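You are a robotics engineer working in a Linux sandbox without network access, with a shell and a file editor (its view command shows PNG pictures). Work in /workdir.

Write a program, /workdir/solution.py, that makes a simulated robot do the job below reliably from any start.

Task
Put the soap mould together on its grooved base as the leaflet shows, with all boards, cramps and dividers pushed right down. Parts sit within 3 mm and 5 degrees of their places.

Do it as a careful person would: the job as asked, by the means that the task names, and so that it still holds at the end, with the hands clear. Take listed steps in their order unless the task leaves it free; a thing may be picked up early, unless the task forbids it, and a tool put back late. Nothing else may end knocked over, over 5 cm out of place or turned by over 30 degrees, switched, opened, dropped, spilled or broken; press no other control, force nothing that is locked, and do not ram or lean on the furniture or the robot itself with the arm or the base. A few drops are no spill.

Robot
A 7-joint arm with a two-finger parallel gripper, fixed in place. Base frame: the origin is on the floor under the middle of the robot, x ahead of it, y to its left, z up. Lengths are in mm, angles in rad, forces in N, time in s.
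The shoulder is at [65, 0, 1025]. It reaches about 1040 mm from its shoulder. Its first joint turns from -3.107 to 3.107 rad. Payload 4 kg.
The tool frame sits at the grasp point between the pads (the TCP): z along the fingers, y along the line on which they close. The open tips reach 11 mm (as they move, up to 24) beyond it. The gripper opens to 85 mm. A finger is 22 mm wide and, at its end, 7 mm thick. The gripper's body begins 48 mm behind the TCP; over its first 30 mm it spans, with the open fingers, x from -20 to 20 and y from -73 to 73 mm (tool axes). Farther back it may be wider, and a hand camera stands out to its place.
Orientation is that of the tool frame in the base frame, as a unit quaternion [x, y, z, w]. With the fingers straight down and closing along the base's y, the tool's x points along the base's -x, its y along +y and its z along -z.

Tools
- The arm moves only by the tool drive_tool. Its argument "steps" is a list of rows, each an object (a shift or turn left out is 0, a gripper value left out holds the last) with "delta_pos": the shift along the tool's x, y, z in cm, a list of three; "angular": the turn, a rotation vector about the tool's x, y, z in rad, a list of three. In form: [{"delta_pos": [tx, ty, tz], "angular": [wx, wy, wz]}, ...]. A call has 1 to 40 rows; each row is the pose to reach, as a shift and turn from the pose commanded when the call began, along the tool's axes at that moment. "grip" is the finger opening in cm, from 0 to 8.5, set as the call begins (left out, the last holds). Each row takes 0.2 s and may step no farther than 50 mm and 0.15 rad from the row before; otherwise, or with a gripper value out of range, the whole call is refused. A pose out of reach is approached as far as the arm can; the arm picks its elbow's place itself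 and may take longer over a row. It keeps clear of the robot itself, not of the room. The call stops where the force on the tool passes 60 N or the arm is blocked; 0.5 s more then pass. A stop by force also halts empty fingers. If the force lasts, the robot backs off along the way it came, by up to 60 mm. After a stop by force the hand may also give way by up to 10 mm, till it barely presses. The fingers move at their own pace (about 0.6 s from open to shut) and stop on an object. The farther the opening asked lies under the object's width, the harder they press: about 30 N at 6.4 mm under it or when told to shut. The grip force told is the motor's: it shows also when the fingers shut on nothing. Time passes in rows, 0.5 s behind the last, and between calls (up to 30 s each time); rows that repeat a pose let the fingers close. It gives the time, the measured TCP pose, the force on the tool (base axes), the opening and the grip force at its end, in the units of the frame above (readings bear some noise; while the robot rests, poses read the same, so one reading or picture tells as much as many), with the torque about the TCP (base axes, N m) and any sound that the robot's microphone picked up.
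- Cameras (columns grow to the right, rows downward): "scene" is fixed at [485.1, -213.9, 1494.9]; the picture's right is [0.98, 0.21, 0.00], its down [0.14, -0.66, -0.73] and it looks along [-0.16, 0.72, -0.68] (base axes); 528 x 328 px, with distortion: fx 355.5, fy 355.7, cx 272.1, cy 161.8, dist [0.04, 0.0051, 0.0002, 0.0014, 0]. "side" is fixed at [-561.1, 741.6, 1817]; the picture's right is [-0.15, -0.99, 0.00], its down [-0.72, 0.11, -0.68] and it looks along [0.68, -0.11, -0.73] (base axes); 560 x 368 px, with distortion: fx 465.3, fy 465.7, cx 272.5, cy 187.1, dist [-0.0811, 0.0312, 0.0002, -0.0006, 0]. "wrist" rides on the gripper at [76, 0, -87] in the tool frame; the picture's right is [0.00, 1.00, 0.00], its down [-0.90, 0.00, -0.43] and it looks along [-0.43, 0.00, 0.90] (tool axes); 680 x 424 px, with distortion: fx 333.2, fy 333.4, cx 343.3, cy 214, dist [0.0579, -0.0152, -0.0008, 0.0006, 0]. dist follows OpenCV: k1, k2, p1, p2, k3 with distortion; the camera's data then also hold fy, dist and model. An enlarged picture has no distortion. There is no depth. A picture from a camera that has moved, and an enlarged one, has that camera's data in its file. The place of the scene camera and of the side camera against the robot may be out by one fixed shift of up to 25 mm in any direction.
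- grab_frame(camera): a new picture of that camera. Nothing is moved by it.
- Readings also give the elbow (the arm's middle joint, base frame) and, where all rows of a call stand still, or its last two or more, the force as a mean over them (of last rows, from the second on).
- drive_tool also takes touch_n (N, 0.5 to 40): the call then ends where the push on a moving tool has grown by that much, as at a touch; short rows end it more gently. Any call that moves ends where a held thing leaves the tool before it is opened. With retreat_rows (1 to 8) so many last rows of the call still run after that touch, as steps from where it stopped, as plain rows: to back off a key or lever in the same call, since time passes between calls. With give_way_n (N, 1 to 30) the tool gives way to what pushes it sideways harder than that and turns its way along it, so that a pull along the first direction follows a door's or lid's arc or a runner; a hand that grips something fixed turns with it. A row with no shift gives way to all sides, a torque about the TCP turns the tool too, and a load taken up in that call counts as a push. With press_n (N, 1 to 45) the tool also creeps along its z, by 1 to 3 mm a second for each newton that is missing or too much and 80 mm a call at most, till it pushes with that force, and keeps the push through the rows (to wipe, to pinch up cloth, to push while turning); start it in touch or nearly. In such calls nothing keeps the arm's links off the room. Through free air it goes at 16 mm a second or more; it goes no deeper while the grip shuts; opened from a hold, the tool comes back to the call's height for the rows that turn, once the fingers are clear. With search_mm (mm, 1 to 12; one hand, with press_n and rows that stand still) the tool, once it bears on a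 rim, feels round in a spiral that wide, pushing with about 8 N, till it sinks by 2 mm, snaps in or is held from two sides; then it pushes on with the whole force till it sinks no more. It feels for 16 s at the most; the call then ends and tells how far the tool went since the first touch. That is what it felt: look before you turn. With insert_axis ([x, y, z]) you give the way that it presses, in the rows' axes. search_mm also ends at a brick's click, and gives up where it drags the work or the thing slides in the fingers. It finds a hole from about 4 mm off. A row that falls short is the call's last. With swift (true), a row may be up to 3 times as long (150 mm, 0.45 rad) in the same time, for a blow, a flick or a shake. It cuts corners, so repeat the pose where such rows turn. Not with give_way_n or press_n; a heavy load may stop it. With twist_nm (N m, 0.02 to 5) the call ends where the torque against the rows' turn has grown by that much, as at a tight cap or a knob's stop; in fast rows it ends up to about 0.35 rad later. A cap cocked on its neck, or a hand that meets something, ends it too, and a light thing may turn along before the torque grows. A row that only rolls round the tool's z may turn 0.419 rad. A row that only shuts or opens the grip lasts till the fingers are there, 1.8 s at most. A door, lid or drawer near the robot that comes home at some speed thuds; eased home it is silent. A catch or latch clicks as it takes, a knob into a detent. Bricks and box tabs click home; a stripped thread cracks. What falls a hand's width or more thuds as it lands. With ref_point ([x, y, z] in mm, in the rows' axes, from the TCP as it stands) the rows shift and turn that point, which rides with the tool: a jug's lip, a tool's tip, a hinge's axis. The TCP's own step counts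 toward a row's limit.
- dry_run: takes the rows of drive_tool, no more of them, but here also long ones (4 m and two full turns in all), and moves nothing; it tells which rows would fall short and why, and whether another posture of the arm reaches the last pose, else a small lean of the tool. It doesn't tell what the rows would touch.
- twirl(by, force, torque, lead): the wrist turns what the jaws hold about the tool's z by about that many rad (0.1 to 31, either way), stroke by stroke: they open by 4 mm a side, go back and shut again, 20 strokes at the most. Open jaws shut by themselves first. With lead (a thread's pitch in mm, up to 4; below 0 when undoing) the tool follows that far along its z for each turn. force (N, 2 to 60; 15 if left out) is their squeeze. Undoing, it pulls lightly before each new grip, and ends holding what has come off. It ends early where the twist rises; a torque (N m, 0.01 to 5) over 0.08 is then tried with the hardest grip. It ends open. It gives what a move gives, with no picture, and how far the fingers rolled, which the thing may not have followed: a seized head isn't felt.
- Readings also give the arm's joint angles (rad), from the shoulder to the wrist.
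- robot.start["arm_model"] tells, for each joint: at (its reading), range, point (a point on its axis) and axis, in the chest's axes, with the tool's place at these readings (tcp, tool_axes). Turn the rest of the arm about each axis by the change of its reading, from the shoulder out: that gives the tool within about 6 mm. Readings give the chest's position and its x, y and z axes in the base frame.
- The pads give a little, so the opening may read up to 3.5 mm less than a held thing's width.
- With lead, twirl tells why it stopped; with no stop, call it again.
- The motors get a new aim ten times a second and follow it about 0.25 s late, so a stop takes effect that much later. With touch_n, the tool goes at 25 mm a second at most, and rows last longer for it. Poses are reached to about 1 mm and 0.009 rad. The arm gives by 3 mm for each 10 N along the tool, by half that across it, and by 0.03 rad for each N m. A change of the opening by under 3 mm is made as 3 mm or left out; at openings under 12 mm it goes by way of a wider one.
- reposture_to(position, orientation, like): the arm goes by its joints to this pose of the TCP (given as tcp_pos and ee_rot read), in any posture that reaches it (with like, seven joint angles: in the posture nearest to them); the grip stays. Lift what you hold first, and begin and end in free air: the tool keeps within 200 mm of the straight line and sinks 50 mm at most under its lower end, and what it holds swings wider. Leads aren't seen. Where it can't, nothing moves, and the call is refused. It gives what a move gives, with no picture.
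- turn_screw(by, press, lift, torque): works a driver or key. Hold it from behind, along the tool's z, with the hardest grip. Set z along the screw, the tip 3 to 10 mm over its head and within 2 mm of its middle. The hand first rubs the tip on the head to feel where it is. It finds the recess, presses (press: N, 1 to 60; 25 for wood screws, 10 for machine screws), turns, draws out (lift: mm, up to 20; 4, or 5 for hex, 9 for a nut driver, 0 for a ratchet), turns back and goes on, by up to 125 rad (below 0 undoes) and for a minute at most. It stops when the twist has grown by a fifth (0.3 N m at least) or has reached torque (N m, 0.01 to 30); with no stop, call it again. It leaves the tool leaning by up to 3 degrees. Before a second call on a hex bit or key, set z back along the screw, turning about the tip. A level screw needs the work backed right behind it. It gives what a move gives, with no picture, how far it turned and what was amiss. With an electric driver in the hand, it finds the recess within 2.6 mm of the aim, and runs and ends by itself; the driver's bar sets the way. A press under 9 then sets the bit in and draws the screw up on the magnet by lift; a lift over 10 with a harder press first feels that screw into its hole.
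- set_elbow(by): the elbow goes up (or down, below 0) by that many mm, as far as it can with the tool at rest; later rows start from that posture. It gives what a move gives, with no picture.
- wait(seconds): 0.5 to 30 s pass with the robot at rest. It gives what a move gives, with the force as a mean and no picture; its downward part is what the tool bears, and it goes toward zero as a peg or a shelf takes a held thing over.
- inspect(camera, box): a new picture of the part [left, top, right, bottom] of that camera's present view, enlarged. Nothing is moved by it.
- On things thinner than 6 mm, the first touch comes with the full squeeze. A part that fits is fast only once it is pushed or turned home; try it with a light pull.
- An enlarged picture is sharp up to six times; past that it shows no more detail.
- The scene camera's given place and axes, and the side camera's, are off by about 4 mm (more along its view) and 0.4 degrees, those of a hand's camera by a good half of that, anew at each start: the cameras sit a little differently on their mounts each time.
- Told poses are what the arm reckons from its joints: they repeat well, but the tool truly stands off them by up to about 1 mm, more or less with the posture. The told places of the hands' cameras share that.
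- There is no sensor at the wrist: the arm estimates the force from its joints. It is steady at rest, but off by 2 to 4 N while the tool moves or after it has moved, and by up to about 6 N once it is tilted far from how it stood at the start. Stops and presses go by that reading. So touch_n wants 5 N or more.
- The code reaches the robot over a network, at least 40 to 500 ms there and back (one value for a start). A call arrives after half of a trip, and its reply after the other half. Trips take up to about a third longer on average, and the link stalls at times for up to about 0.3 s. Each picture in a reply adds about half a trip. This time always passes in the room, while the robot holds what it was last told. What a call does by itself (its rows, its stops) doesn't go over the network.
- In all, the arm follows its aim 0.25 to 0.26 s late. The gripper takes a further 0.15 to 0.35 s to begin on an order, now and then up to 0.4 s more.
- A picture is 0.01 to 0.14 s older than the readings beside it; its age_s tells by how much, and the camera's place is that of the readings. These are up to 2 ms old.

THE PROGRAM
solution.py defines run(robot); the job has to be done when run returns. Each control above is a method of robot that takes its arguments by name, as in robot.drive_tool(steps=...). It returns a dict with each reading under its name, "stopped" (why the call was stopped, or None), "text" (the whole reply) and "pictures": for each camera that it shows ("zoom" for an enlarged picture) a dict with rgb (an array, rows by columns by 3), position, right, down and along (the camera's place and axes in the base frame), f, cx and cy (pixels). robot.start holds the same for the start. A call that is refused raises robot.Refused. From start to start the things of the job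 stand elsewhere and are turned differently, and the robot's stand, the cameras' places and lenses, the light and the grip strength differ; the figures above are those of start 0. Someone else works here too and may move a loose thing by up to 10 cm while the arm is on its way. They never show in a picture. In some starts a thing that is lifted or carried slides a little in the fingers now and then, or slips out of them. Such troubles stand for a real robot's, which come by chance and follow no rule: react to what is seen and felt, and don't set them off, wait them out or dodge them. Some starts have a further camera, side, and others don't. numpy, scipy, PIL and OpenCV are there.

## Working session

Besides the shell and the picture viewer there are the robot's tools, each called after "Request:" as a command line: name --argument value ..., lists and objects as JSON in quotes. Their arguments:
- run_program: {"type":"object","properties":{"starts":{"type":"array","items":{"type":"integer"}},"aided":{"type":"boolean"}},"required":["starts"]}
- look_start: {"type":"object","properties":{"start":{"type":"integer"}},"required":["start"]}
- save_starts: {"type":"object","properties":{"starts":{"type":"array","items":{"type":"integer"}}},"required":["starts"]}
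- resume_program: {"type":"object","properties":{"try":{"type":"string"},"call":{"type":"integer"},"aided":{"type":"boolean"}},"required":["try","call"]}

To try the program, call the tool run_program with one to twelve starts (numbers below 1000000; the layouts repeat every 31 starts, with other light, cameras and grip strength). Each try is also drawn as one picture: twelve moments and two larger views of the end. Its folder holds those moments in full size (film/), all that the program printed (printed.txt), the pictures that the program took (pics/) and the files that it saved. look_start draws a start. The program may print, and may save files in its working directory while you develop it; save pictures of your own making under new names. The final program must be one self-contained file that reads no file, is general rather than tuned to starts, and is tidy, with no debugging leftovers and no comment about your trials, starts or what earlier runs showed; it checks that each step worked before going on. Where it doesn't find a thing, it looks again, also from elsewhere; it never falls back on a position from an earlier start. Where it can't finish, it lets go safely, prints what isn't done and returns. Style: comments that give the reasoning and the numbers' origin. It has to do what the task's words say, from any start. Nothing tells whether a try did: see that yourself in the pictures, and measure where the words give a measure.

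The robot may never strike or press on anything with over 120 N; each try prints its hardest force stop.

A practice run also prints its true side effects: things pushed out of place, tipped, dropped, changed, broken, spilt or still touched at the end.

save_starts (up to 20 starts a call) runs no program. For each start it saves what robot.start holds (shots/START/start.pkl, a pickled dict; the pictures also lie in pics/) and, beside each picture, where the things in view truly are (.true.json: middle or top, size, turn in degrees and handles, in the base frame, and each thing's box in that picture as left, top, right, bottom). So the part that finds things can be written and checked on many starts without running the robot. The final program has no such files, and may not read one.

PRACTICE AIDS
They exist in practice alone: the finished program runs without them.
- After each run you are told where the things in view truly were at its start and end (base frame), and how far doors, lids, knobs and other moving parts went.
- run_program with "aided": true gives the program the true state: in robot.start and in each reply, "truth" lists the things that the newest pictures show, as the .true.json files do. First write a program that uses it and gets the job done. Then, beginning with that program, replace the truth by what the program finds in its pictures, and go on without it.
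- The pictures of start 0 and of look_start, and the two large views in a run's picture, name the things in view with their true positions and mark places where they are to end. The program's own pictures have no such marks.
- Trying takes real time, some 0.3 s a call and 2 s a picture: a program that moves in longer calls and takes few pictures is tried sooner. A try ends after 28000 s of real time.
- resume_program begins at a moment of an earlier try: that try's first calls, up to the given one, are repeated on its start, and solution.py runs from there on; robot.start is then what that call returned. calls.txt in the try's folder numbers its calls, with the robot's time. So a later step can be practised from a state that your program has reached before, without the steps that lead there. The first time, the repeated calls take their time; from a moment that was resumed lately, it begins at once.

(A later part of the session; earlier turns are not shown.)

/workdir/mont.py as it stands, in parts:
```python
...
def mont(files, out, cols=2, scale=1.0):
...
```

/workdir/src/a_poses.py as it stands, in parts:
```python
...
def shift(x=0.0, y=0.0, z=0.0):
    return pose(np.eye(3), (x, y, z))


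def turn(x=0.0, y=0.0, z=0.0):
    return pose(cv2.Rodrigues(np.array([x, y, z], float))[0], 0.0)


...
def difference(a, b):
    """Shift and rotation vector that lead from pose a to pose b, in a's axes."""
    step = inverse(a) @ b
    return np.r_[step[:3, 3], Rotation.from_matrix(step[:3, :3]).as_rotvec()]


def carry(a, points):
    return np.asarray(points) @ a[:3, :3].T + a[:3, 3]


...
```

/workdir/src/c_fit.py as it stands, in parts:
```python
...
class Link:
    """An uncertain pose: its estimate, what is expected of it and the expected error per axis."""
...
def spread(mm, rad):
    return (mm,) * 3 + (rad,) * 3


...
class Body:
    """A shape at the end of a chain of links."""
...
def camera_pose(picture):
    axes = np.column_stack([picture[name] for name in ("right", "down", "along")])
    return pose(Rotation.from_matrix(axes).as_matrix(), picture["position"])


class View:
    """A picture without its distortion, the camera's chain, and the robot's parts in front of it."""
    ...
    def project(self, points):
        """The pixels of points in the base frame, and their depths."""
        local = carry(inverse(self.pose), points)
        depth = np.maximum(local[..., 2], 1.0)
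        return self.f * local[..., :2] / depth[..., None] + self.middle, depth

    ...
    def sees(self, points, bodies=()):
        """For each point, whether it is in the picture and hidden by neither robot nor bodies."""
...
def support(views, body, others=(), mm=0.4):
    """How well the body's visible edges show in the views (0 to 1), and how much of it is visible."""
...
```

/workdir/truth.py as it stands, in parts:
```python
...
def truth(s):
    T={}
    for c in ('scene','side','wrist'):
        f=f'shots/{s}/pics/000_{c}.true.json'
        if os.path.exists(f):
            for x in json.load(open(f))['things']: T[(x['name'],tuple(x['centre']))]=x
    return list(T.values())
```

```bash
cd /workdir && ls && wc -l src/* dev/* && cat src/a_poses.py src/b_shapes.py
```

```text
dev
mont.py
pics
runs
shots
solution.py
src
start0
tmp
truth.py
   58 src/a_poses.py
   82 src/b_shapes.py
  263 src/c_fit.py
   15 dev/an1.py
    9 dev/an2.py
   11 dev/an3.py
   39 dev/explib.py
  477 total
import copy
import itertools

import cv2
import numpy as np
from scipy import ndimage
from scipy.spatial import cKDTree
from scipy.spatial.transform import Rotation


# ---------------------------------------------------------------------------------------------
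# Poses: 4 x 4 matrices, in mm and rad
# ---------------------------------------------------------------------------------------------

def pose(axes, place):
    out = np.eye(4)
    out[:3, :3], out[:3, 3] = axes, place
    return out


def shift(x=0.0, y=0.0, z=0.0):
    return pose(np.eye(3), (x, y, z))


def turn(x=0.0, y=0.0, z=0.0):
    return pose(cv2.Rodrigues(np.array([x, y, z], float))[0], 0.0)


def offset(six):
    """The pose for a shift and a rotation vector; `difference` is its inverse."""
    return shift(*six[:3]) @ turn(*six[3:])


def inverse(a):
    return pose(a[:3, :3].T, -a[:3, :3].T @ a[:3, 3])


def difference(a, b):
    """Shift and rotation vector that lead from pose a to pose b, in a's axes."""
    step = inverse(a) @ b
    return np.r_[step[:3, 3], Rotation.from_matrix(step[:3, :3]).as_rotvec()]


def carry(a, points):
    return np.asarray(points) @ a[:3, :3].T + a[:3, 3]


def heading(a):
    return np.arctan2(a[1, 0], a[0, 0])


def wrap(angle):
    return (angle + np.pi) % (2 * np.pi) - np.pi


HALF_TURN = turn(z=np.pi)


# ---------------------------------------------------------------------------------------------
# The kit
# ---------------------------------------------------------------------------------------------

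ALL = (-999.0, 999.0)


def around(middle, width):
    return middle - width / 2, middle + width / 2


class Shape:
    """A block with square cuts, each given by its ranges in x, y and z.

    The origin is the middle of the underside; x runs along the block, y across it and z up.
    A board that is grooved on one face has that face toward +y.
    """

    def __init__(self, name, size, cuts=(), one_sided=False):
        self.name, self.one_sided = name, one_sided
        self.length, self.width, self.height = size
        limits = [around(0, self.length), around(0, self.width), (0, self.height)]
        planes = [np.unique(np.clip([limits[a]] + [cut[a] for cut in cuts], *limits[a]))
                  for a in range(3)]
        middles = [(p[1:] + p[:-1]) / 2 for p in planes]
        solid = np.ones([len(m) for m in middles], bool)
        for cut in cuts:
            solid[np.ix_(*[(m > low) & (m < high) for m, (low, high) in zip(middles, cut)])] = False
        self.corners = np.array(list(itertools.product(*limits)))
        self.edges = np.array(list(self._creases(planes, solid)))
        self.boxes = np.array(list(self._boxes(planes, solid)))

    @staticmethod
    def _creases(planes, solid):
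        """A line of the grid is an edge where one or three of the four cells round it are solid."""
        for a, b, c in ((0, 1, 2), (1, 2, 0), (2, 0, 1)):
            cells = np.pad(solid, 1).transpose(a, b, c)
            for j, k in itertools.product(range(len(planes[b])), range(len(planes[c]))):
                creased = cells[:, j:j + 2, k:k + 2].sum((1, 2)) % 2
                for run in np.flatnonzero(np.diff(creased)).reshape(-1, 2):
                    edge = np.empty((2, 3))
                    edge[:, a], edge[:, b], edge[:, c] = planes[a][run], planes[b][j], planes[c][k]
                    yield edge

    @staticmethod
    def _boxes(planes, solid):
        """A few boxes that fill the shape, for telling what it hides."""
        left = solid.copy()
        while left.any():
            low = np.argwhere(left)[0]
            high = low + 1
            for a, step in enumerate(np.eye(3, dtype=int)):
                while high[a] < solid.shape[a] and solid[tuple(map(slice, low, high + step))].all():
                    high = high + step
            left[tuple(map(slice, low, high))] = False
            yield [[planes[a][corner[a]] for a in range(3)] for corner in (low, high)]


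# The kit's sizes, as measured in enlarged pictures. Every joint has about 1 mm of play.
SIDE_Y = 62.0           # the base's grooves, from its middle line
GROOVE_FLOOR = 15.0     # their floor, over the base's underside
END_X = 122.0           # the sides' upright grooves, from their middle
CRAMP_X = 147.0         # the sides' notches
NOTCH_FLOOR = 54.0      # their floor, over the side's underside
CRAMP_LEG = 24.0        # how far a cramp's legs reach under its bar
SLOT_X = (-58.5, 0.0, 58.5)               # the long divider's slots
SLOT_DEPTH = 35.0
RACK_X = (-67.5, -22.5, 22.5, 67.5)       # the holder's slots
RACK_FLOOR = 8.0

BASE = Shape("base", (360, 176, 22),
             [(around(0, 327), around(s * SIDE_Y, 15), (GROOVE_FLOOR, 99)) for s in (-1, 1)])
SIDE = Shape("long side", (326, 14, 62),
             [(around(s * END_X, 15), (2, 99), ALL) for s in (-1, 1)]
             + [(around(s * CRAMP_X, 17), ALL, (NOTCH_FLOOR, 99)) for s in (-1, 1)], one_sided=True)
END = Shape("short end", (119, 14, 55), [(around(0, 5), (0, 99), ALL)], one_sided=True)
CRAMP = Shape("cramp", (169, 16, 44), [(around(0, 139), ALL, (-9, CRAMP_LEG))])
LONG = Shape("long divider", (243, 4, 70), [(around(x, 5), ALL, (SLOT_DEPTH, 99)) for x in SLOT_X])
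SHORT = Shape("short divider", (109, 4, 70), [(around(0, 5), ALL, (-9, SLOT_DEPTH))])
HOLDER = Shape("holder", (180, 90, 30), [(around(x, 5), ALL, (RACK_FLOOR, 99)) for x in RACK_X])
```

```bash
cd /workdir && cat src/c_fit.py && cat dev/explib.py && cat solution.py && cat truth.py mont.py
```

```text
# ---------------------------------------------------------------------------------------------
# Measuring: the shapes' edges are fitted to the edges in the pictures
# ---------------------------------------------------------------------------------------------

class Link:
    """An uncertain pose: its estimate, what is expected of it and the expected error per axis."""

    def __init__(self, expected, spread):
        self.expect(expected, spread)

    def expect(self, expected, spread):
        self.value, self.expected = expected, expected
        self.spread = np.array(spread, float)


def spread(mm, rad):
    return (mm,) * 3 + (rad,) * 3


def chained(links):
    """The pose in the base frame behind each link of a chain."""
    return list(itertools.accumulate((link.value for link in links), np.matmul))


class Body:
    """A shape at the end of a chain of links."""

    def __init__(self, shape, links):
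        self.shape, self.links = shape, links

    @property
    def pose(self):
        return chained(self.links)[-1]

    def hides(self, points, eye):
        """For each point, whether this body stands between it and the eye."""
        back = inverse(self.pose)
        points = carry(back, points)
        rays = carry(back, eye) - points + 1e-9
        # Boxes are taken a hair smaller, so that an edge isn't hidden by its own faces.
        low = (self.shape.boxes[:, None, 0] + 0.03 - points) / rays
        high = (self.shape.boxes[:, None, 1] - 0.03 - points) / rays
        enter, leave = np.minimum(low, high).max(2), np.maximum(low, high).min(2)
        return (np.maximum(enter, 0) < np.minimum(leave, 1)).any(0)


def camera_pose(picture):
    axes = np.column_stack([picture[name] for name in ("right", "down", "along")])
    return pose(Rotation.from_matrix(axes).as_matrix(), picture["position"])


class View:
    """A picture without its distortion, the camera's chain, and the robot's parts in front of it."""

    def __init__(self, picture, links, screens=()):
        self.links, self.screens = links, list(screens)
        self.f, self.middle = picture["f"], np.array([picture["cx"], picture["cy"]])
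        self.image = np.asarray(picture["rgb"], np.float32)
        self.size = np.array(self.image.shape[1::-1])
        self.valid = np.ones(self.image.shape[:2], bool)
        if "dist" in picture:
            plain = np.array([[self.f, 0, self.middle[0]], [0, self.f, self.middle[1]], [0, 0, 1]])
            lens = plain.copy()
            lens[1, 1] = picture["fy"]
            u, v = cv2.initUndistortRectifyMap(lens, np.array(picture["dist"], float), None, plain,
                                               tuple(self.size.tolist()), cv2.CV_32FC1)
            self.image = cv2.remap(self.image, u, v, cv2.INTER_CUBIC, borderMode=cv2.BORDER_REPLICATE)
            self.valid = (u >= 0) & (v >= 0) & (u <= self.size[0] - 1) & (v <= self.size[1] - 1)
        self.valid = ndimage.binary_erosion(self.valid, iterations=4)

    @property
    def pose(self):
        return chained(self.links)[-1]

    def project(self, points):
        """The pixels of points in the base frame, and their depths."""
        local = carry(inverse(self.pose), points)
        depth = np.maximum(local[..., 2], 1.0)
        return self.f * local[..., :2] / depth[..., None] + self.middle, depth

    def onto_level(self, pixels, z):
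        """Where the pixels' rays meet the level plane at height z."""
        camera = self.pose
        flat = (pixels - self.middle) / self.f
        rays = np.concatenate([flat, np.ones_like(flat[..., :1])], -1) @ camera[:3, :3].T
        return camera[:3, 3] + rays * (z - camera[2, 3]) / np.minimum(rays[..., 2:], -1e-3)

    def sees(self, points, bodies=()):
        """For each point, whether it is in the picture and hidden by neither robot nor bodies."""
        pixels, depth = self.project(points)
        u, v = np.clip(np.rint(pixels), 0, self.size - 1).astype(int).T
        seen = self.valid[v, u] & (depth > 20)
        eye = self.pose[:3, 3]
        for body in self.screens + list(bodies):
            seen[seen] = ~body.hides(points[seen], eye)
        return seen

    def colours(self, pixels):
        grid = pixels.reshape(len(pixels), -1, 2).astype(np.float32)
        out = cv2.remap(self.image, grid, None, cv2.INTER_LINEAR, borderMode=cv2.BORDER_REPLICATE)
        return out.reshape(pixels.shape[:-1] + (3,))


class Probes:
    """Short pieces of the bodies' visible edges in one view, each with the contrast across it."""

    PIECE = 12      # px; averaging along a piece brings out faint wood-on-wood edges in the grain

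    def __init__(self, view, bodies, others, reach):
        self.view, self.bodies = view, bodies
        self._lay_out(list(bodies) + list(others))
        if len(self.owner):
            self._read_contrast(reach)

    def _lay_out(self, hiders):
        view = self.view
        edges = np.concatenate([body.shape.edges for body in self.bodies])
        placed = np.concatenate([carry(body.pose, body.shape.edges) for body in self.bodies])
        owner = np.repeat(np.arange(len(self.bodies)), [len(b.shape.edges) for b in self.bodies])
        ends = view.project(placed)[0]
        count = np.linalg.norm(ends[:, 1] - ends[:, 0], axis=1) / self.PIECE
        count = np.clip(np.ceil(count), 1, 80).astype(int)
        edge = np.repeat(np.arange(len(edges)), count)
        index = np.arange(len(edge)) - np.repeat(np.cumsum(count) - count, count)

        def along(lines, part):
            share = ((index + part) / count[edge])[:, None]
            return lines[edge, 0] + (lines[edge, 1] - lines[edge, 0]) * share

        first, last = along(placed, 0.15), along(placed, 0.85)
        span = view.project(last)[0] - view.project(first)[0]
        length = np.linalg.norm(span, axis=1)
        keep = length > 2
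        keep[keep] = view.sees(first[keep], hiders)
        keep[keep] = view.sees(last[keep], hiders)
        self.points, self.edge, self.owner = along(edges, 0.5)[keep], edge[keep], owner[edge[keep]]
        self.pixels, depth = view.project(along(placed, 0.5)[keep])
        self.span, self.px_per_mm = span[keep], view.f / depth
        self.normal = self.span[:, ::-1] * [1, -1] / length[keep, None]
        # Shading shifts a whole edge alike, so a long edge doesn't count for all of its pieces.
        pieces = np.bincount(self.edge, minlength=1)[self.edge]
        self.weight = np.minimum(length[keep] / 7, 1) / (1 + pieces / 8)
        # Two edges under 2.5 px apart blur into one, which then tells little about either.
        a, b = cKDTree(self.pixels).query_pairs(self.PIECE, output_type="ndarray").T
        gap = self.pixels[a] - self.pixels[b]
        merged = ((self.edge[a] != self.edge[b])
                  & (abs((self.normal[a] * self.normal[b]).sum(1)) > 0.95)
                  & (abs((gap * self.normal[a]).sum(1)) < 2.5)
                  & (np.linalg.norm(gap, axis=1) < 1 + 0.5 * (length[keep][a] + length[keep][b])))
        self.weight[np.r_[a[merged], b[merged]]] *= 0.25

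    def _read_contrast(self, reach):
        self.radius = int(np.clip(reach * np.median(self.px_per_mm), 3, 60)) + 6
        across = np.arange(-self.radius, self.radius + 1.0)
        grid = (self.pixels[:, None, None] + self.normal[:, None, None] * across[:, None, None]
                + self.span[:, None, None] * np.linspace(-0.5, 0.5, 7)[:, None])
        profile = self.view.colours(grid).mean(2)
        slope = np.linalg.norm(ndimage.gaussian_filter1d(profile, 0.8, 1, order=1), axis=2)
        # Broad slopes are soft shadows and grain. What is left is rated against the brightness
        # nearby, so that an edge in the arm's shadow counts like one in the light.
        sharp = slope - ndimage.grey_opening(slope, size=(1, 11))
        level = ndimage.uniform_filter1d(np.linalg.norm(profile, axis=2), 7, 1)
        ratio = (sharp / (1.5 + 0.02 * level)) ** 1.5
        self.contrast = ratio / (1 + ratio)
        left, mid, right = slope[:, :-2], slope[:, 1:-1], slope[:, 2:]
        peaks = np.where((mid > left) & (mid >= right), self.contrast[:, 1:-1], 0)
        places = across[1:-1] + np.clip((right - left) / (4 * mid - 2 * (left + right) + 1e-6), -1, 1)
        best = np.argsort(-peaks, axis=1)[:, :6]
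        self.peak_at = np.take_along_axis(places, best, 1)
        self.peak_contrast = np.take_along_axis(peaks, best, 1)

    def follow(self):
        """Each piece as things now stand: its place, how far it has moved across itself in the
        picture (px), and how that changes as it moves in the base frame."""
        poses = np.array([body.pose for body in self.bodies])[self.owner]
        places = np.einsum("nij,nj->ni", poses[:, :3, :3], self.points) + poses[:, :3, 3]
        pixels, depth = self.view.project(places)
        moved = ((pixels - self.pixels) * self.normal).sum(1)
        inward = -((pixels - self.view.middle) * self.normal).sum(1)
        gain = np.c_[self.view.f * self.normal, inward] / depth[:, None]
        return places, moved, gain @ self.view.pose[:3, :3].T

    def jacobian(self, links):
        places, _, gain = self.follow()
        out = np.zeros((len(places), len(links), 6))
        chains = [(body.links, self.owner == i, 1) for i, body in enumerate(self.bodies)]
        for chain, rows, sign in chains + [(self.view.links, self.owner >= 0, -1)]:
            for link, at in zip(chain, chained(chain)):
                if link in links:
                    lever = np.cross(places[rows] - at[:3, 3], gain[rows])
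                    out[rows, links.index(link)] += sign * np.c_[gain[rows] @ at[:3, :3],
                                                                 lever @ at[:3, :3]]
        return out.reshape(len(places), -1)

    def match(self, mm):
        """For each piece, the way to the likeliest edge within about that many mm, and its trust."""
        misses = self.peak_at - self.follow()[1][:, None]
        width = np.maximum(mm * self.px_per_mm, 0.8)[:, None]
        trust = self.peak_contrast * np.exp(-0.5 * (misses / width) ** 2)
        best = np.arange(len(misses)), trust.argmax(1)
        return misses[best], trust[best]


def probe(views, bodies, others, reach):
    sets = (Probes(view, bodies, others, reach) for view in views)
    return [probes for probes in sets if len(probes.owner)]


EDGE_ERROR = 0.3    # px; the scatter of fitted edge pieces


def fit(views, bodies, links, others=(), reach=1.5):
    """Adjusts the links so that the bodies' edges meet those in the views, from up to about
    `reach` mm off. `others` only hide. Returns each link's remaining error per axis."""
    prior = np.concatenate([link.spread for link in links]) ** -2.0
    for widths in (np.geomspace(reach, 0.4, 5), (0.4, 0.3, 0.2, 0.2)):
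        sets = probe(views, bodies, others, 2.5 * widths[0])
        jacobians = [probes.jacobian(links) for probes in sets]
        for width in widths:
            normal = np.diag(prior)
            pull = prior * np.concatenate([difference(link.value, link.expected) for link in links])
            for probes, jacobian in zip(sets, jacobians):
                miss, trust = probes.match(width)
                weighted = jacobian.T * (trust * probes.weight / EDGE_ERROR ** 2)
                normal += weighted @ jacobian
                pull += weighted @ miss
            for link, step in zip(links, np.linalg.solve(normal, pull).reshape(-1, 6)):
                link.value = link.value @ offset(step)
    return dict(zip(links, np.sqrt(np.diag(np.linalg.inv(normal))).reshape(-1, 6)))


def search(views, bodies, link, steps, others=()):
    """Tries the link at each of the steps (rows of six) and leaves it at the best. This gets past
    the neighbouring edges on which a fit from farther off would catch."""
    size = max(body.shape.length for body in bodies) / 2
    reach = abs(steps[:, :3]).max() * 1.4 + abs(steps[:, 3:]).max() * size
    score = -1e-3 * np.linalg.norm(steps * spread(1, size), axis=1)     # stay put in a tie
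    for probes in probe(views, bodies, others, reach):
        contrast = np.pad(probes.contrast * probes.weight[:, None], ((0, 0), (1, 1)))
        for gain, row in zip(probes.jacobian([link]), contrast):
            score += row.take(np.rint(steps @ gain).astype(int) + probes.radius + 1, mode="clip")
    link.value = link.value @ offset(steps[score.argmax()])


def lattice(**axes):
    """All steps on a grid; each named axis is given as (limit, spacing)."""
    ranges = []
    for name in ("x", "y", "z", "roll", "pitch", "yaw"):
        limit, spacing = axes.get(name, (0, 1))
        count = int(round(limit / spacing))
        ranges.append(np.arange(-count, count + 1) * spacing)
    return np.stack(np.meshgrid(*ranges), -1).reshape(-1, 6)


def support(views, body, others=(), mm=0.4):
    """How well the body's visible edges show in the views (0 to 1), and how much of it is visible."""
    found = total = 0.0
    for probes in probe(views, [body], others, 2 * mm):
        found += (probes.match(mm)[1] * probes.weight).sum()
        total += probes.weight.sum()
    return found / max(total, 1.0), total


import numpy as np, pickle
from scipy.spatial.transform import Rotation as Rot, Slerp
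def down(yaw, pitch=0.0, roll=0.0):
    # yaw: heading of tool x (camera side)
    x=np.array([np.cos(yaw),np.sin(yaw),0]); z=np.array([0,0,-1.]); y=np.cross(z,x)
    return np.c_[x,y,z]@Rot.from_euler('XY',[roll,pitch]).as_matrix()
class Arm:
    def __init__(s,robot):
        s.r=robot; s.last=robot.start
        s.p=np.array(robot.start['tcp_pos']); s.R=Rot.from_quat(robot.start['ee_rot']).as_matrix()
        s.log=[]
    def go(s,p,R=None,step=40,turn=0.13,hold=1,verbose=True,**kw):
        p=np.array(p,float); R=s.R if R is None else R
        w=Rot.from_matrix(s.R.T@R).as_rotvec(); d=s.R.T@(p-s.p)
        n=int(max(1,np.ceil(np.linalg.norm(d)/step),np.ceil(np.linalg.norm(w)/turn)))
        rows=[{'delta_pos':list(d*k/n/10),'angular':list(w*k/n)} for k in list(range(1,n+1))+[n]*hold]
        r=s.r.drive_tool(steps=rows,**kw); s.last=r
        s.p,s.R=p,R
        if verbose: s.show('go %s'%kw)
        return r
    def show(s,tag):
        r=s.last
        e=np.array(r['tcp_pos'])-s.p; a=Rot.from_matrix(Rot.from_quat(r['ee_rot']).as_matrix()@s.R.T).as_rotvec()
        print(tag,'t',r['time_s'],'cmd',s.p.round(1),'err',e.round(1),(a*1000).round(1),'F',r['ft_force'],'M',r['moment'],'w',r['grip_width'],r['gripper_force'],'q',r['joint angles'],r['stopped'],list(r['pictures']))
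    def sync(s):
        s.p=np.array(s.last['tcp_pos']); s.R=Rot.from_quat(s.last['ee_rot']).as_matrix()
    def pic(s,tag,box=None,cam='wrist'):
        r=s.r.grab_frame(camera=cam) if box is None else s.r.inspect(camera=cam,box=[int(v) for v in box])
        P=r['pictures'][cam if box is None else 'zoom']
        s.log.append(dict(tag=tag,pic=P,tcp=s.last['tcp_pos'],rot=s.last['ee_rot'],q=s.last['joint angles'],w=s.last['grip_width'],truth=r.get('truth')))
        return r
    def zoom_at(s,tag,X,k):
        P=[l for l in s.log if 'dist' in l['pic']][-1]['pic']
        d=np.array(X)-P['position']; u=P['cx']+P['f']*(d@P['right'])/(d@P['along']); v=P['cy']+P['f']*(d@P['down'])/(d@P['along'])
        w,h=680/k/2,424/k/2
        u=np.clip(u,w,680-w); v=np.clip(v,h,424-h)
        return s.pic(tag,[u-w,v-h,u+w,v+h])
    def save(s): pickle.dump(s.log,open('log.pkl','wb'))
def things(robot,name): return [t for t in robot.start['truth'] if t['name']==name]
import numpy as np, pickle
from scipy.spatial.transform import Rotation as Rot, Slerp
def down(yaw, pitch=0.0, roll=0.0):
    # yaw: heading of tool x (camera side)
    x=np.array([np.cos(yaw),np.sin(yaw),0]); z=np.array([0,0,-1.]); y=np.cross(z,x)
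    return np.c_[x,y,z]@Rot.from_euler('XY',[roll,pitch]).as_matrix()
class Arm:
    def __init__(s,robot):
        s.r=robot; s.last=robot.start
        s.p=np.array(robot.start['tcp_pos']); s.R=Rot.from_quat(robot.start['ee_rot']).as_matrix()
        s.log=[]
    def go(s,p,R=None,step=40,turn=0.13,hold=1,verbose=True,**kw):
        p=np.array(p,float); R=s.R if R is None else R
        w=Rot.from_matrix(s.R.T@R).as_rotvec(); d=s.R.T@(p-s.p)
        n=int(max(1,np.ceil(np.linalg.norm(d)/step),np.ceil(np.linalg.norm(w)/turn)))
        rows=[{'delta_pos':list(d*k/n/10),'angular':list(w*k/n)} for k in list(range(1,n+1))+[n]*hold]
        r=s.r.drive_tool(steps=rows,**kw); s.last=r
        s.p,s.R=p,R
        if verbose: s.show('go %s'%kw)
        return r
    def show(s,tag):
        r=s.last
        e=np.array(r['tcp_pos'])-s.p; a=Rot.from_matrix(Rot.from_quat(r['ee_rot']).as_matrix()@s.R.T).as_rotvec()
        print(tag,'t',r['time_s'],'cmd',s.p.round(1),'err',e.round(1),(a*1000).round(1),'F',r['ft_force'],'M',r['moment'],'w',r['grip_width'],r['gripper_force'],'q',r['joint angles'],r['stopped'],list(r['pictures']))
    def sync(s):
        s.p=np.array(s.last['tcp_pos']); s.R=Rot.from_quat(s.last['ee_rot']).as_matrix()
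    def pic(s,tag,box=None,cam='wrist'):
        r=s.r.grab_frame(camera=cam) if box is None else s.r.inspect(camera=cam,box=[int(v) for v in box])
        P=r['pictures'][cam if box is None else 'zoom']
        s.log.append(dict(tag=tag,pic=P,tcp=s.last['tcp_pos'],rot=s.last['ee_rot'],q=s.last['joint angles'],w=s.last['grip_width'],truth=r.get('truth')))
        return r
    def zoom_at(s,tag,X,k):
        P=[l for l in s.log if 'dist' in l['pic']][-1]['pic']
        d=np.array(X)-P['position']; u=P['cx']+P['f']*(d@P['right'])/(d@P['along']); v=P['cy']+P['f']*(d@P['down'])/(d@P['along'])
        w,h=680/k/2,424/k/2
        u=np.clip(u,w,680-w); v=np.clip(v,h,424-h)
        return s.pic(tag,[u-w,v-h,u+w,v+h])
    def save(s): pickle.dump(s.log,open('log.pkl','wb'))
def things(robot,name): return [t for t in robot.start['truth'] if t['name']==name]
def run(robot):
    a=Arm(robot)
    P=robot.start['pictures']['scene']
    X=P['position']+P['along']*(780-P['position'][2])/P['along'][2]
    az=np.arctan2(X[1],X[0]-60)
    def at(t,r,z): return np.array([60+r*np.cos(t),r*np.sin(t),z])
    a.go(np.r_[a.p[:2],1075],verbose=False)
    q7=robot.start['joint angles'][6]
    a.go(at(az-0.3,480,1075),down(az-0.3+q7/2,0.2),verbose=False)
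    for da,r,z,dy,pt in ((-0.55,560,1075,0,0.445),(0,540,1075,0,0.445),(0.45,580,1075,0,0.445),(0.8,680,1075,0,0.445),(0.2,600,1040,1.3,0.2),(0,560,1040,0,0.1),(-0.2,600,1040,-1.3,0.2)):
        a.go(at(az+da,r,z),down(az+da+dy,pt),verbose=False); a.pic('survey')
    a.pic('scene',cam='scene')
    if 'side' in robot.start['pictures']: a.pic('side',cam='side')
    a.save()
import json,pickle,os,numpy as np
def truth(s):
    T={}
    for c in ('scene','side','wrist'):
        f=f'shots/{s}/pics/000_{c}.true.json'
        if os.path.exists(f):
            for x in json.load(open(f))['things']: T[(x['name'],tuple(x['centre']))]=x
    return list(T.values())
import sys, cv2, numpy as np
def mont(files, out, cols=2, scale=1.0):
    ims=[cv2.imread(f) if isinstance(f,str) else f for f in files]
    ims=[cv2.resize(i,None,fx=scale,fy=scale,interpolation=cv2.INTER_CUBIC if scale>1 else cv2.INTER_AREA) for i in ims]
    h=max(i.shape[0] for i in ims); w=max(i.shape[1] for i in ims)
    rows=(len(ims)+cols-1)//cols
    M=np.zeros((rows*h,cols*w,3),np.uint8)
    for k,i in enumerate(ims):
        M[k//cols*h:k//cols*h+i.shape[0],k%cols*w:k%cols*w+i.shape[1]]=i
        if isinstance(files[k],str): cv2.putText(M,'/'.join(files[k].split('/')[-3:]),(k%cols*w+3,k//cols*h+12),0,0.4,(0,255,255),1)
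    cv2.imwrite(out,M)
if __name__=='__main__':
    mont(sys.argv[4:],sys.argv[1],int(sys.argv[2]),float(sys.argv[3]))
```

View /workdir/start0/pics/000_scene.png

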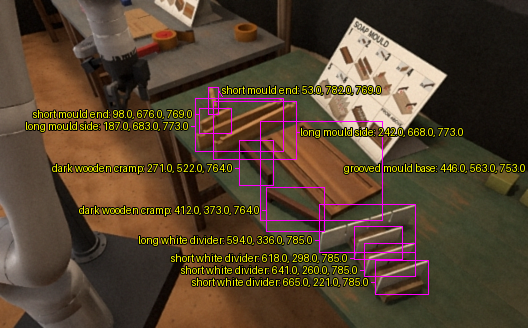

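```bash
cd /workdir && python3 -c "
import pickle,numpy as np,cv2
from mont import mont
L=pickle.load(open('runs/013_start0/log.pkl','rb'))
mont([np.ascontiguousarray(l['pic']['rgb'][...,::-1]) for l in L],'tmp/s0.png',3,0.9)
print(L[0]['pic'].keys())
for t in L[1]['truth']: print(t)
L=pickle.load(open('runs/006_start23/log.pkl','rb'))
for i,l in enumerate(L): print(i,l['tag'],l['pic']['rgb'].shape,round(l['pic']['f']),end='; ')
"
```

```text
dict_keys(['position', 'right', 'down', 'along', 'f', 'cx', 'cy', 'fy', 'dist', 'model', 'age_s', 'rgb'])
{'name': 'grooved mould base', 'centre': [446.0, 563.0, 753.0], 'size': [360.0, 176.0, 22.0], 'yaw': -46.0, 'tilt': 0, 'foot_top_z': [742.0, 764.0]}
{'name': 'long mould side', 'centre': [242.0, 668.0, 773.0], 'size': [326.0, 14.0, 62.0], 'yaw': 53.0, 'tilt': 0, 'foot_top_z': [742.0, 804.0]}
{'name': 'short mould end', 'centre': [53.0, 782.0, 769.0], 'size': [14.0, 119.0, 55.0], 'yaw': 26.0, 'tilt': 0, 'foot_top_z': [742.0, 797.0]}
{'name': 'dark wooden cramp', 'centre': [412.0, 373.0, 764.0], 'size': [16.0, 169.0, 44.0], 'yaw': 66.0, 'tilt': 0, 'foot_top_z': [742.0, 786.0]}
{'name': 'long mould side', 'centre': [187.0, 683.0, 773.0], 'size': [326.0, 14.0, 62.0], 'yaw': 49.0, 'tilt': 0, 'foot_top_z': [742.0, 804.0]}
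{'name': 'short mould end', 'centre': [98.0, 676.0, 769.0], 'size': [14.0, 119.0, 55.0], 'yaw': -35.0, 'tilt': 0, 'foot_top_z': [742.0, 797.0]}
{'name': 'dark wooden cramp', 'centre': [271.0, 522.0, 764.0], 'size': [16.0, 169.0, 44.0], 'yaw': 44.0, 'tilt': 0, 'foot_top_z': [742.0, 786.0]}
{'name': 'long white divider', 'centre': [594.0, 336.0, 785.0], 'size': [243.0, 4.0, 70.0], 'yaw': 32.0, 'tilt': 0, 'foot_top_z': [750.0, 820.0]}
{'name': 'short white divider', 'centre': [618.0, 298.0, 785.0], 'size': [4.0, 109.0, 70.0], 'yaw': -58.0, 'tilt': 0, 'foot_top_z': [750.0, 820.0]}
{'name': 'short white divider', 'centre': [641.0, 260.0, 785.0], 'size': [4.0, 109.0, 70.0], 'yaw': -58.0, 'tilt': 0, 'foot_top_z': [750.0, 820.0]}
{'name': 'short white divider', 'centre': [665.0, 221.0, 785.0], 'size': [4.0, 109.0, 70.0], 'yaw': -58.0, 'tilt': 0, 'foot_top_z': [750.0, 820.0]}
0 over (424, 680, 3) 333; 1 base (424, 680, 3) 333; 2 basez (423, 680, 3) 1663; 3 basez (423, 680, 3) 1684; 4 base (424, 680, 3) 333; 5 basez (423, 680, 3) 1663; 6 basez (423, 680, 3) 1685; 7 long mould side (424, 680, 3) 333; 8 long mould sidez (423, 680, 3) 1334; 9 long mould side (424, 680, 3) 333; 10 long mould sidez (423, 680, 3) 1334; 11 long mould side (424, 680, 3) 333; 12 long mould sidez (423, 680, 3) 1334; 13 short mould end (424, 680, 3) 333; 14 short mould endz (423, 680, 3) 1334; 15 short mould end (424, 680, 3) 333; 16 short mould endz (423, 680, 3) 1334; 17 short mould end (424, 680, 3) 333; 18 short mould endz (423, 680, 3) 1334; 19 dark wooden cramp (424, 680, 3) 333; 20 dark wooden crampz (423, 680, 3) 1334; 21 dark wooden cramp (424, 680, 3) 333; 22 dark wooden crampz (423, 680, 3) 1334; 23 dark wooden cramp (424, 680, 3) 333; 24 dark wooden crampz (423, 680, 3) 1334; 25 long white divider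 (424, 680, 3) 333; 26 long white dividerz (423, 680, 3) 1334; 27 long white divider (424, 680, 3) 333; 28 long white dividerz (423, 680, 3) 1334; 29 long white dividerz (423, 680, 3) 1339; 30 long white dividerz (423, 680, 3) 1338; 31 long white divider (424, 680, 3) 333; 32 long white dividerz (423, 680, 3) 1334; 33 long white dividerz (423, 680, 3) 1338; 34 long white dividerz (423, 680, 3) 1338; 35 short white divider (424, 680, 3) 333; 36 short white dividerz (423, 680, 3) 1334; 37 short white divider (424, 680, 3) 333; 38 short white dividerz (423, 680, 3) 1334; 39 short white divider (424, 680, 3) 333; 40 short white dividerz (423, 680, 3) 1334; 
```

View /workdir/tmp/s0.png

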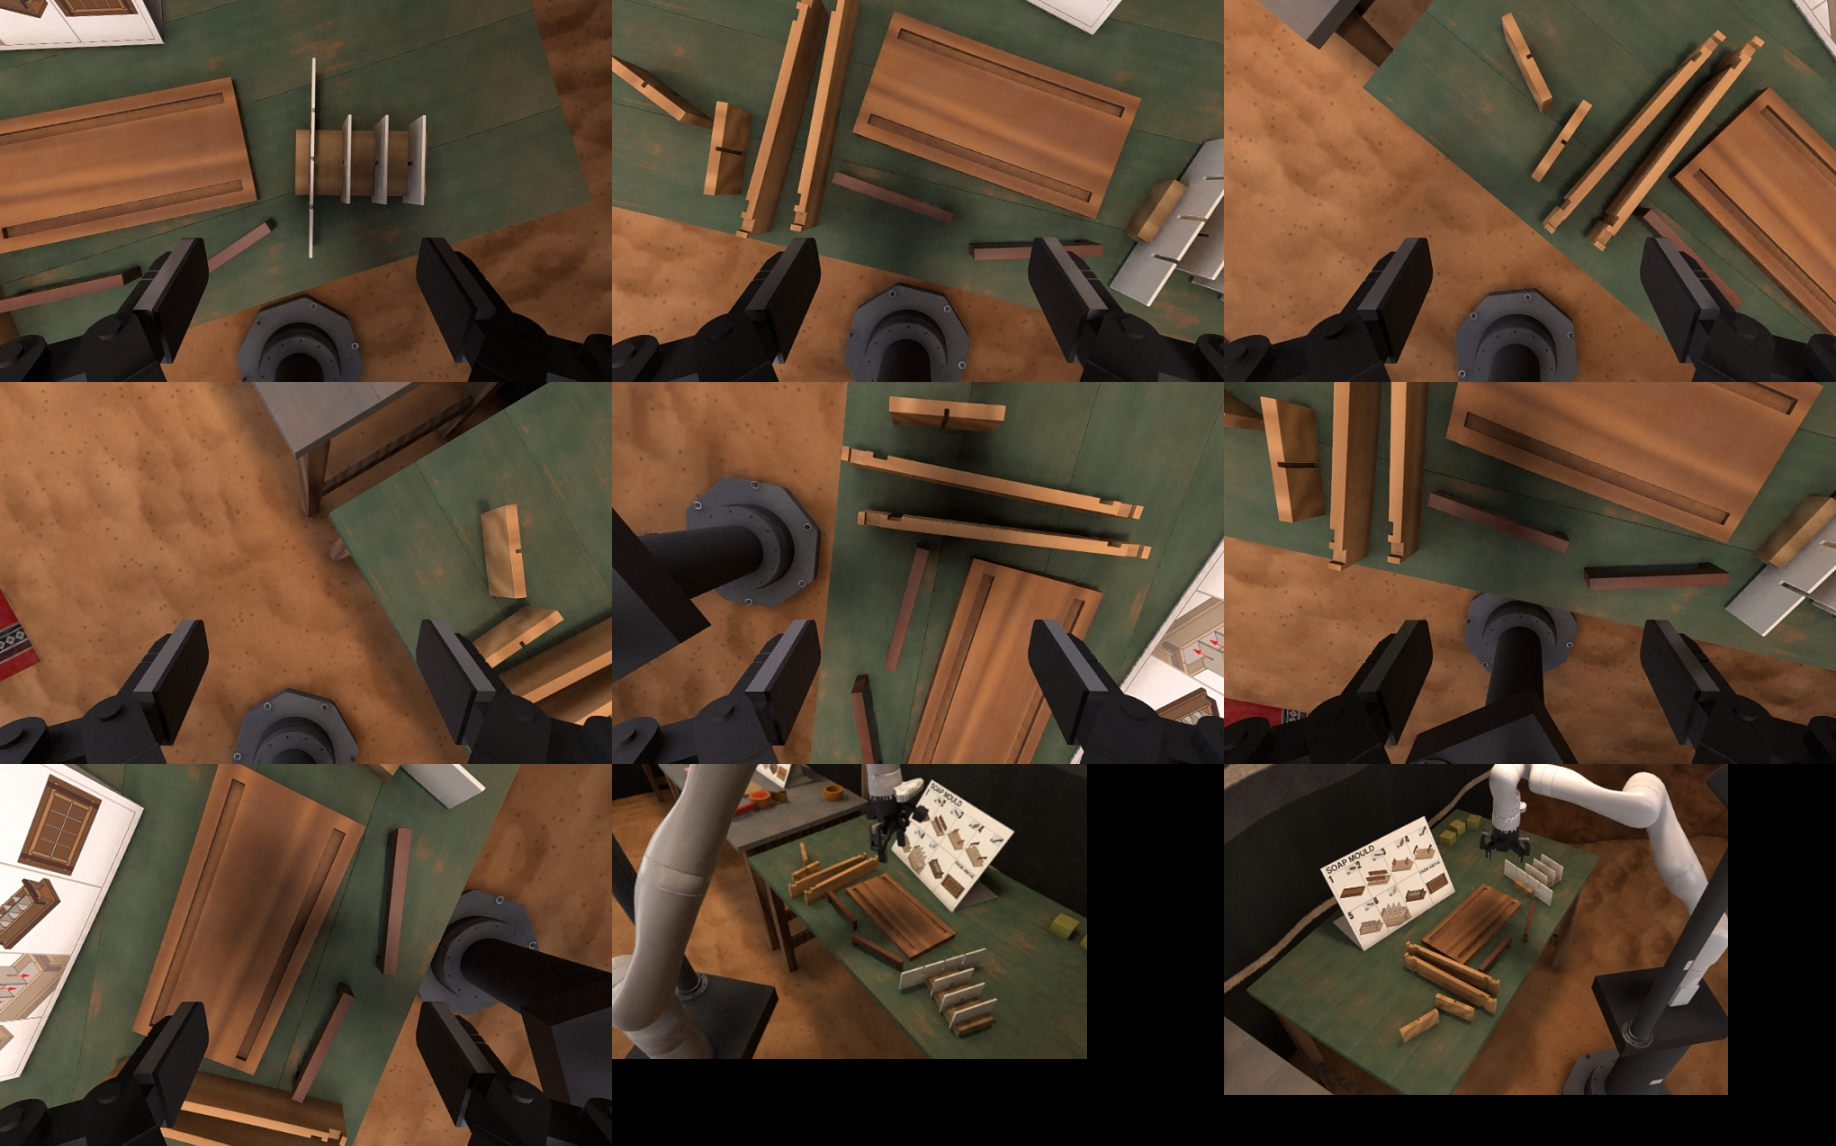

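```bash
cd /workdir && cat > build.sh <<'EOF'
#!/bin/bash
# concatenates src/*.py into $1 (default lib.py)
cd /workdir
out=${1:-lib.py}
cat src/[0-9a-z]_*.py > $out
python3 - "$out" <<'PY'
import sys
p=sys.argv[1]; s=open(p).read().rstrip()+"\n"; open(p,'w').write(s); compile(s,p,'exec')
PY
EOF
chmod +x build.sh && ./build.sh
cat > dev/viz.py <<'EOF'
import sys; sys.path.insert(0,'/workdir')
from lib import *
from mont import mont
import pickle
SH={'grooved mould base':(BASE,0),'long mould side':(SIDE,0),'short mould end':(END,90),'dark wooden cramp':(CRAMP,90),'long white divider':(LONG,0),'short white divider':(SHORT,90)}
def true_pose(t):
    s,a=SH[t['name']]
    return s, shift(t['centre'][0],t['centre'][1],t['foot_top_z'][0])@turn(z=np.radians(t['yaw']+a))
def draw(view,bodies,others=(),scale=2,col=(0,255,255),gain=1.0):
    im=cv2.resize(np.clip(view.image*gain,0,255).astype(np.uint8)[...,::-1],None,fx=scale,fy=scale,interpolation=cv2.INTER_CUBIC).copy()
    for b in bodies:
        for e in carry(b.pose,b.shape.edges):
            px=view.project(e)[0]; n=int(np.clip(np.linalg.norm(px[1]-px[0])*scale/5,2,600))
            P=e[0]+(e[1]-e[0])*np.linspace(0,1,n)[:,None]
            ok=view.sees(P,list(bodies)+list(others))
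            for u,v in (view.project(P[ok])[0]+0.5)*scale-0.5:
                im[int(round(v)),int(round(u))]=col
    return im
EOF
cat > dev/t1.py <<'EOF'
from viz import *
from truth import truth
import time
L=pickle.load(open('runs/006_start23/log.pkl','rb'))
mount=Link(np.eye(4),spread(2.5,0.005))
views=[View(l['pic'],[Link(camera_pose(l['pic']),spread(0.3,0.001)),mount]) for l in L]
bodies=[]
for t in truth(23):
    if t['name'] in SH:
        s,p=true_pose(t); bodies.append(Body(s,[Link(p,(1,1,1,1e-4,1e-4,0.01))]))
full=[v for v,l in zip(views,L) if 'dist' in l['pic']]
t=time.time()
fit(full,bodies,[mount]+[b.links[0] for b in bodies],reach=4); print(time.time()-t, difference(np.eye(4),mount.value))
for b in bodies:
    o=[x for x in bodies if x is not b]
    s0=support(views,b,o)
    if b.shape.one_sided:
        k=b.links[0]; k.value=k.value@HALF_TURN; k.expected=k.expected@HALF_TURN
        s1=support(views,b,o)
        print(b.shape.name,s0,s1)
        if s1[0]<s0[0]: k.value=k.value@HALF_TURN; k.expected=k.expected@HALF_TURN
    else: print(b.shape.name,s0)
t=time.time()
for i in range(2): fit(views,bodies,[mount]+[b.links[0] for b in bodies]+[v.links[0] for v in views],reach=1); print(time.time()-t, difference(np.eye(4),mount.value))
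for b in bodies: print(b.shape.name,difference(b.links[0].expected,b.pose).round(3))
for i,v in enumerate(views): print(i,(difference(v.links[0].expected,v.links[0].value)*spread(1,1000)).round(2))
pickle.dump((mount.value,[b.pose for b in bodies],[b.shape.name for b in bodies],[v.links[0].value for v in views]),open('tmp/t1.pkl','wb'))
mont([draw(views[i],bodies,scale=1.5) for i in (2,5,8,10,12,14)],'tmp/a.png',2)
mont([draw(views[i],bodies,scale=1.5) for i in (16,20,22,28,32,38)],'tmp/b.png',2)
EOF
PYTHONPATH=dev:. python3 dev/t1.py
```

```text
Traceback (most recent call last):
  File "/workdir/dev/t1.py", line 1, in <module>
    from viz import *
  File "/workdir/dev/viz.py", line 2, in <module>
    from lib import *
  File "/workdir/lib.py", line 4, in <module>
    import cv2
ModuleNotFoundError: No module named 'cv2'
```

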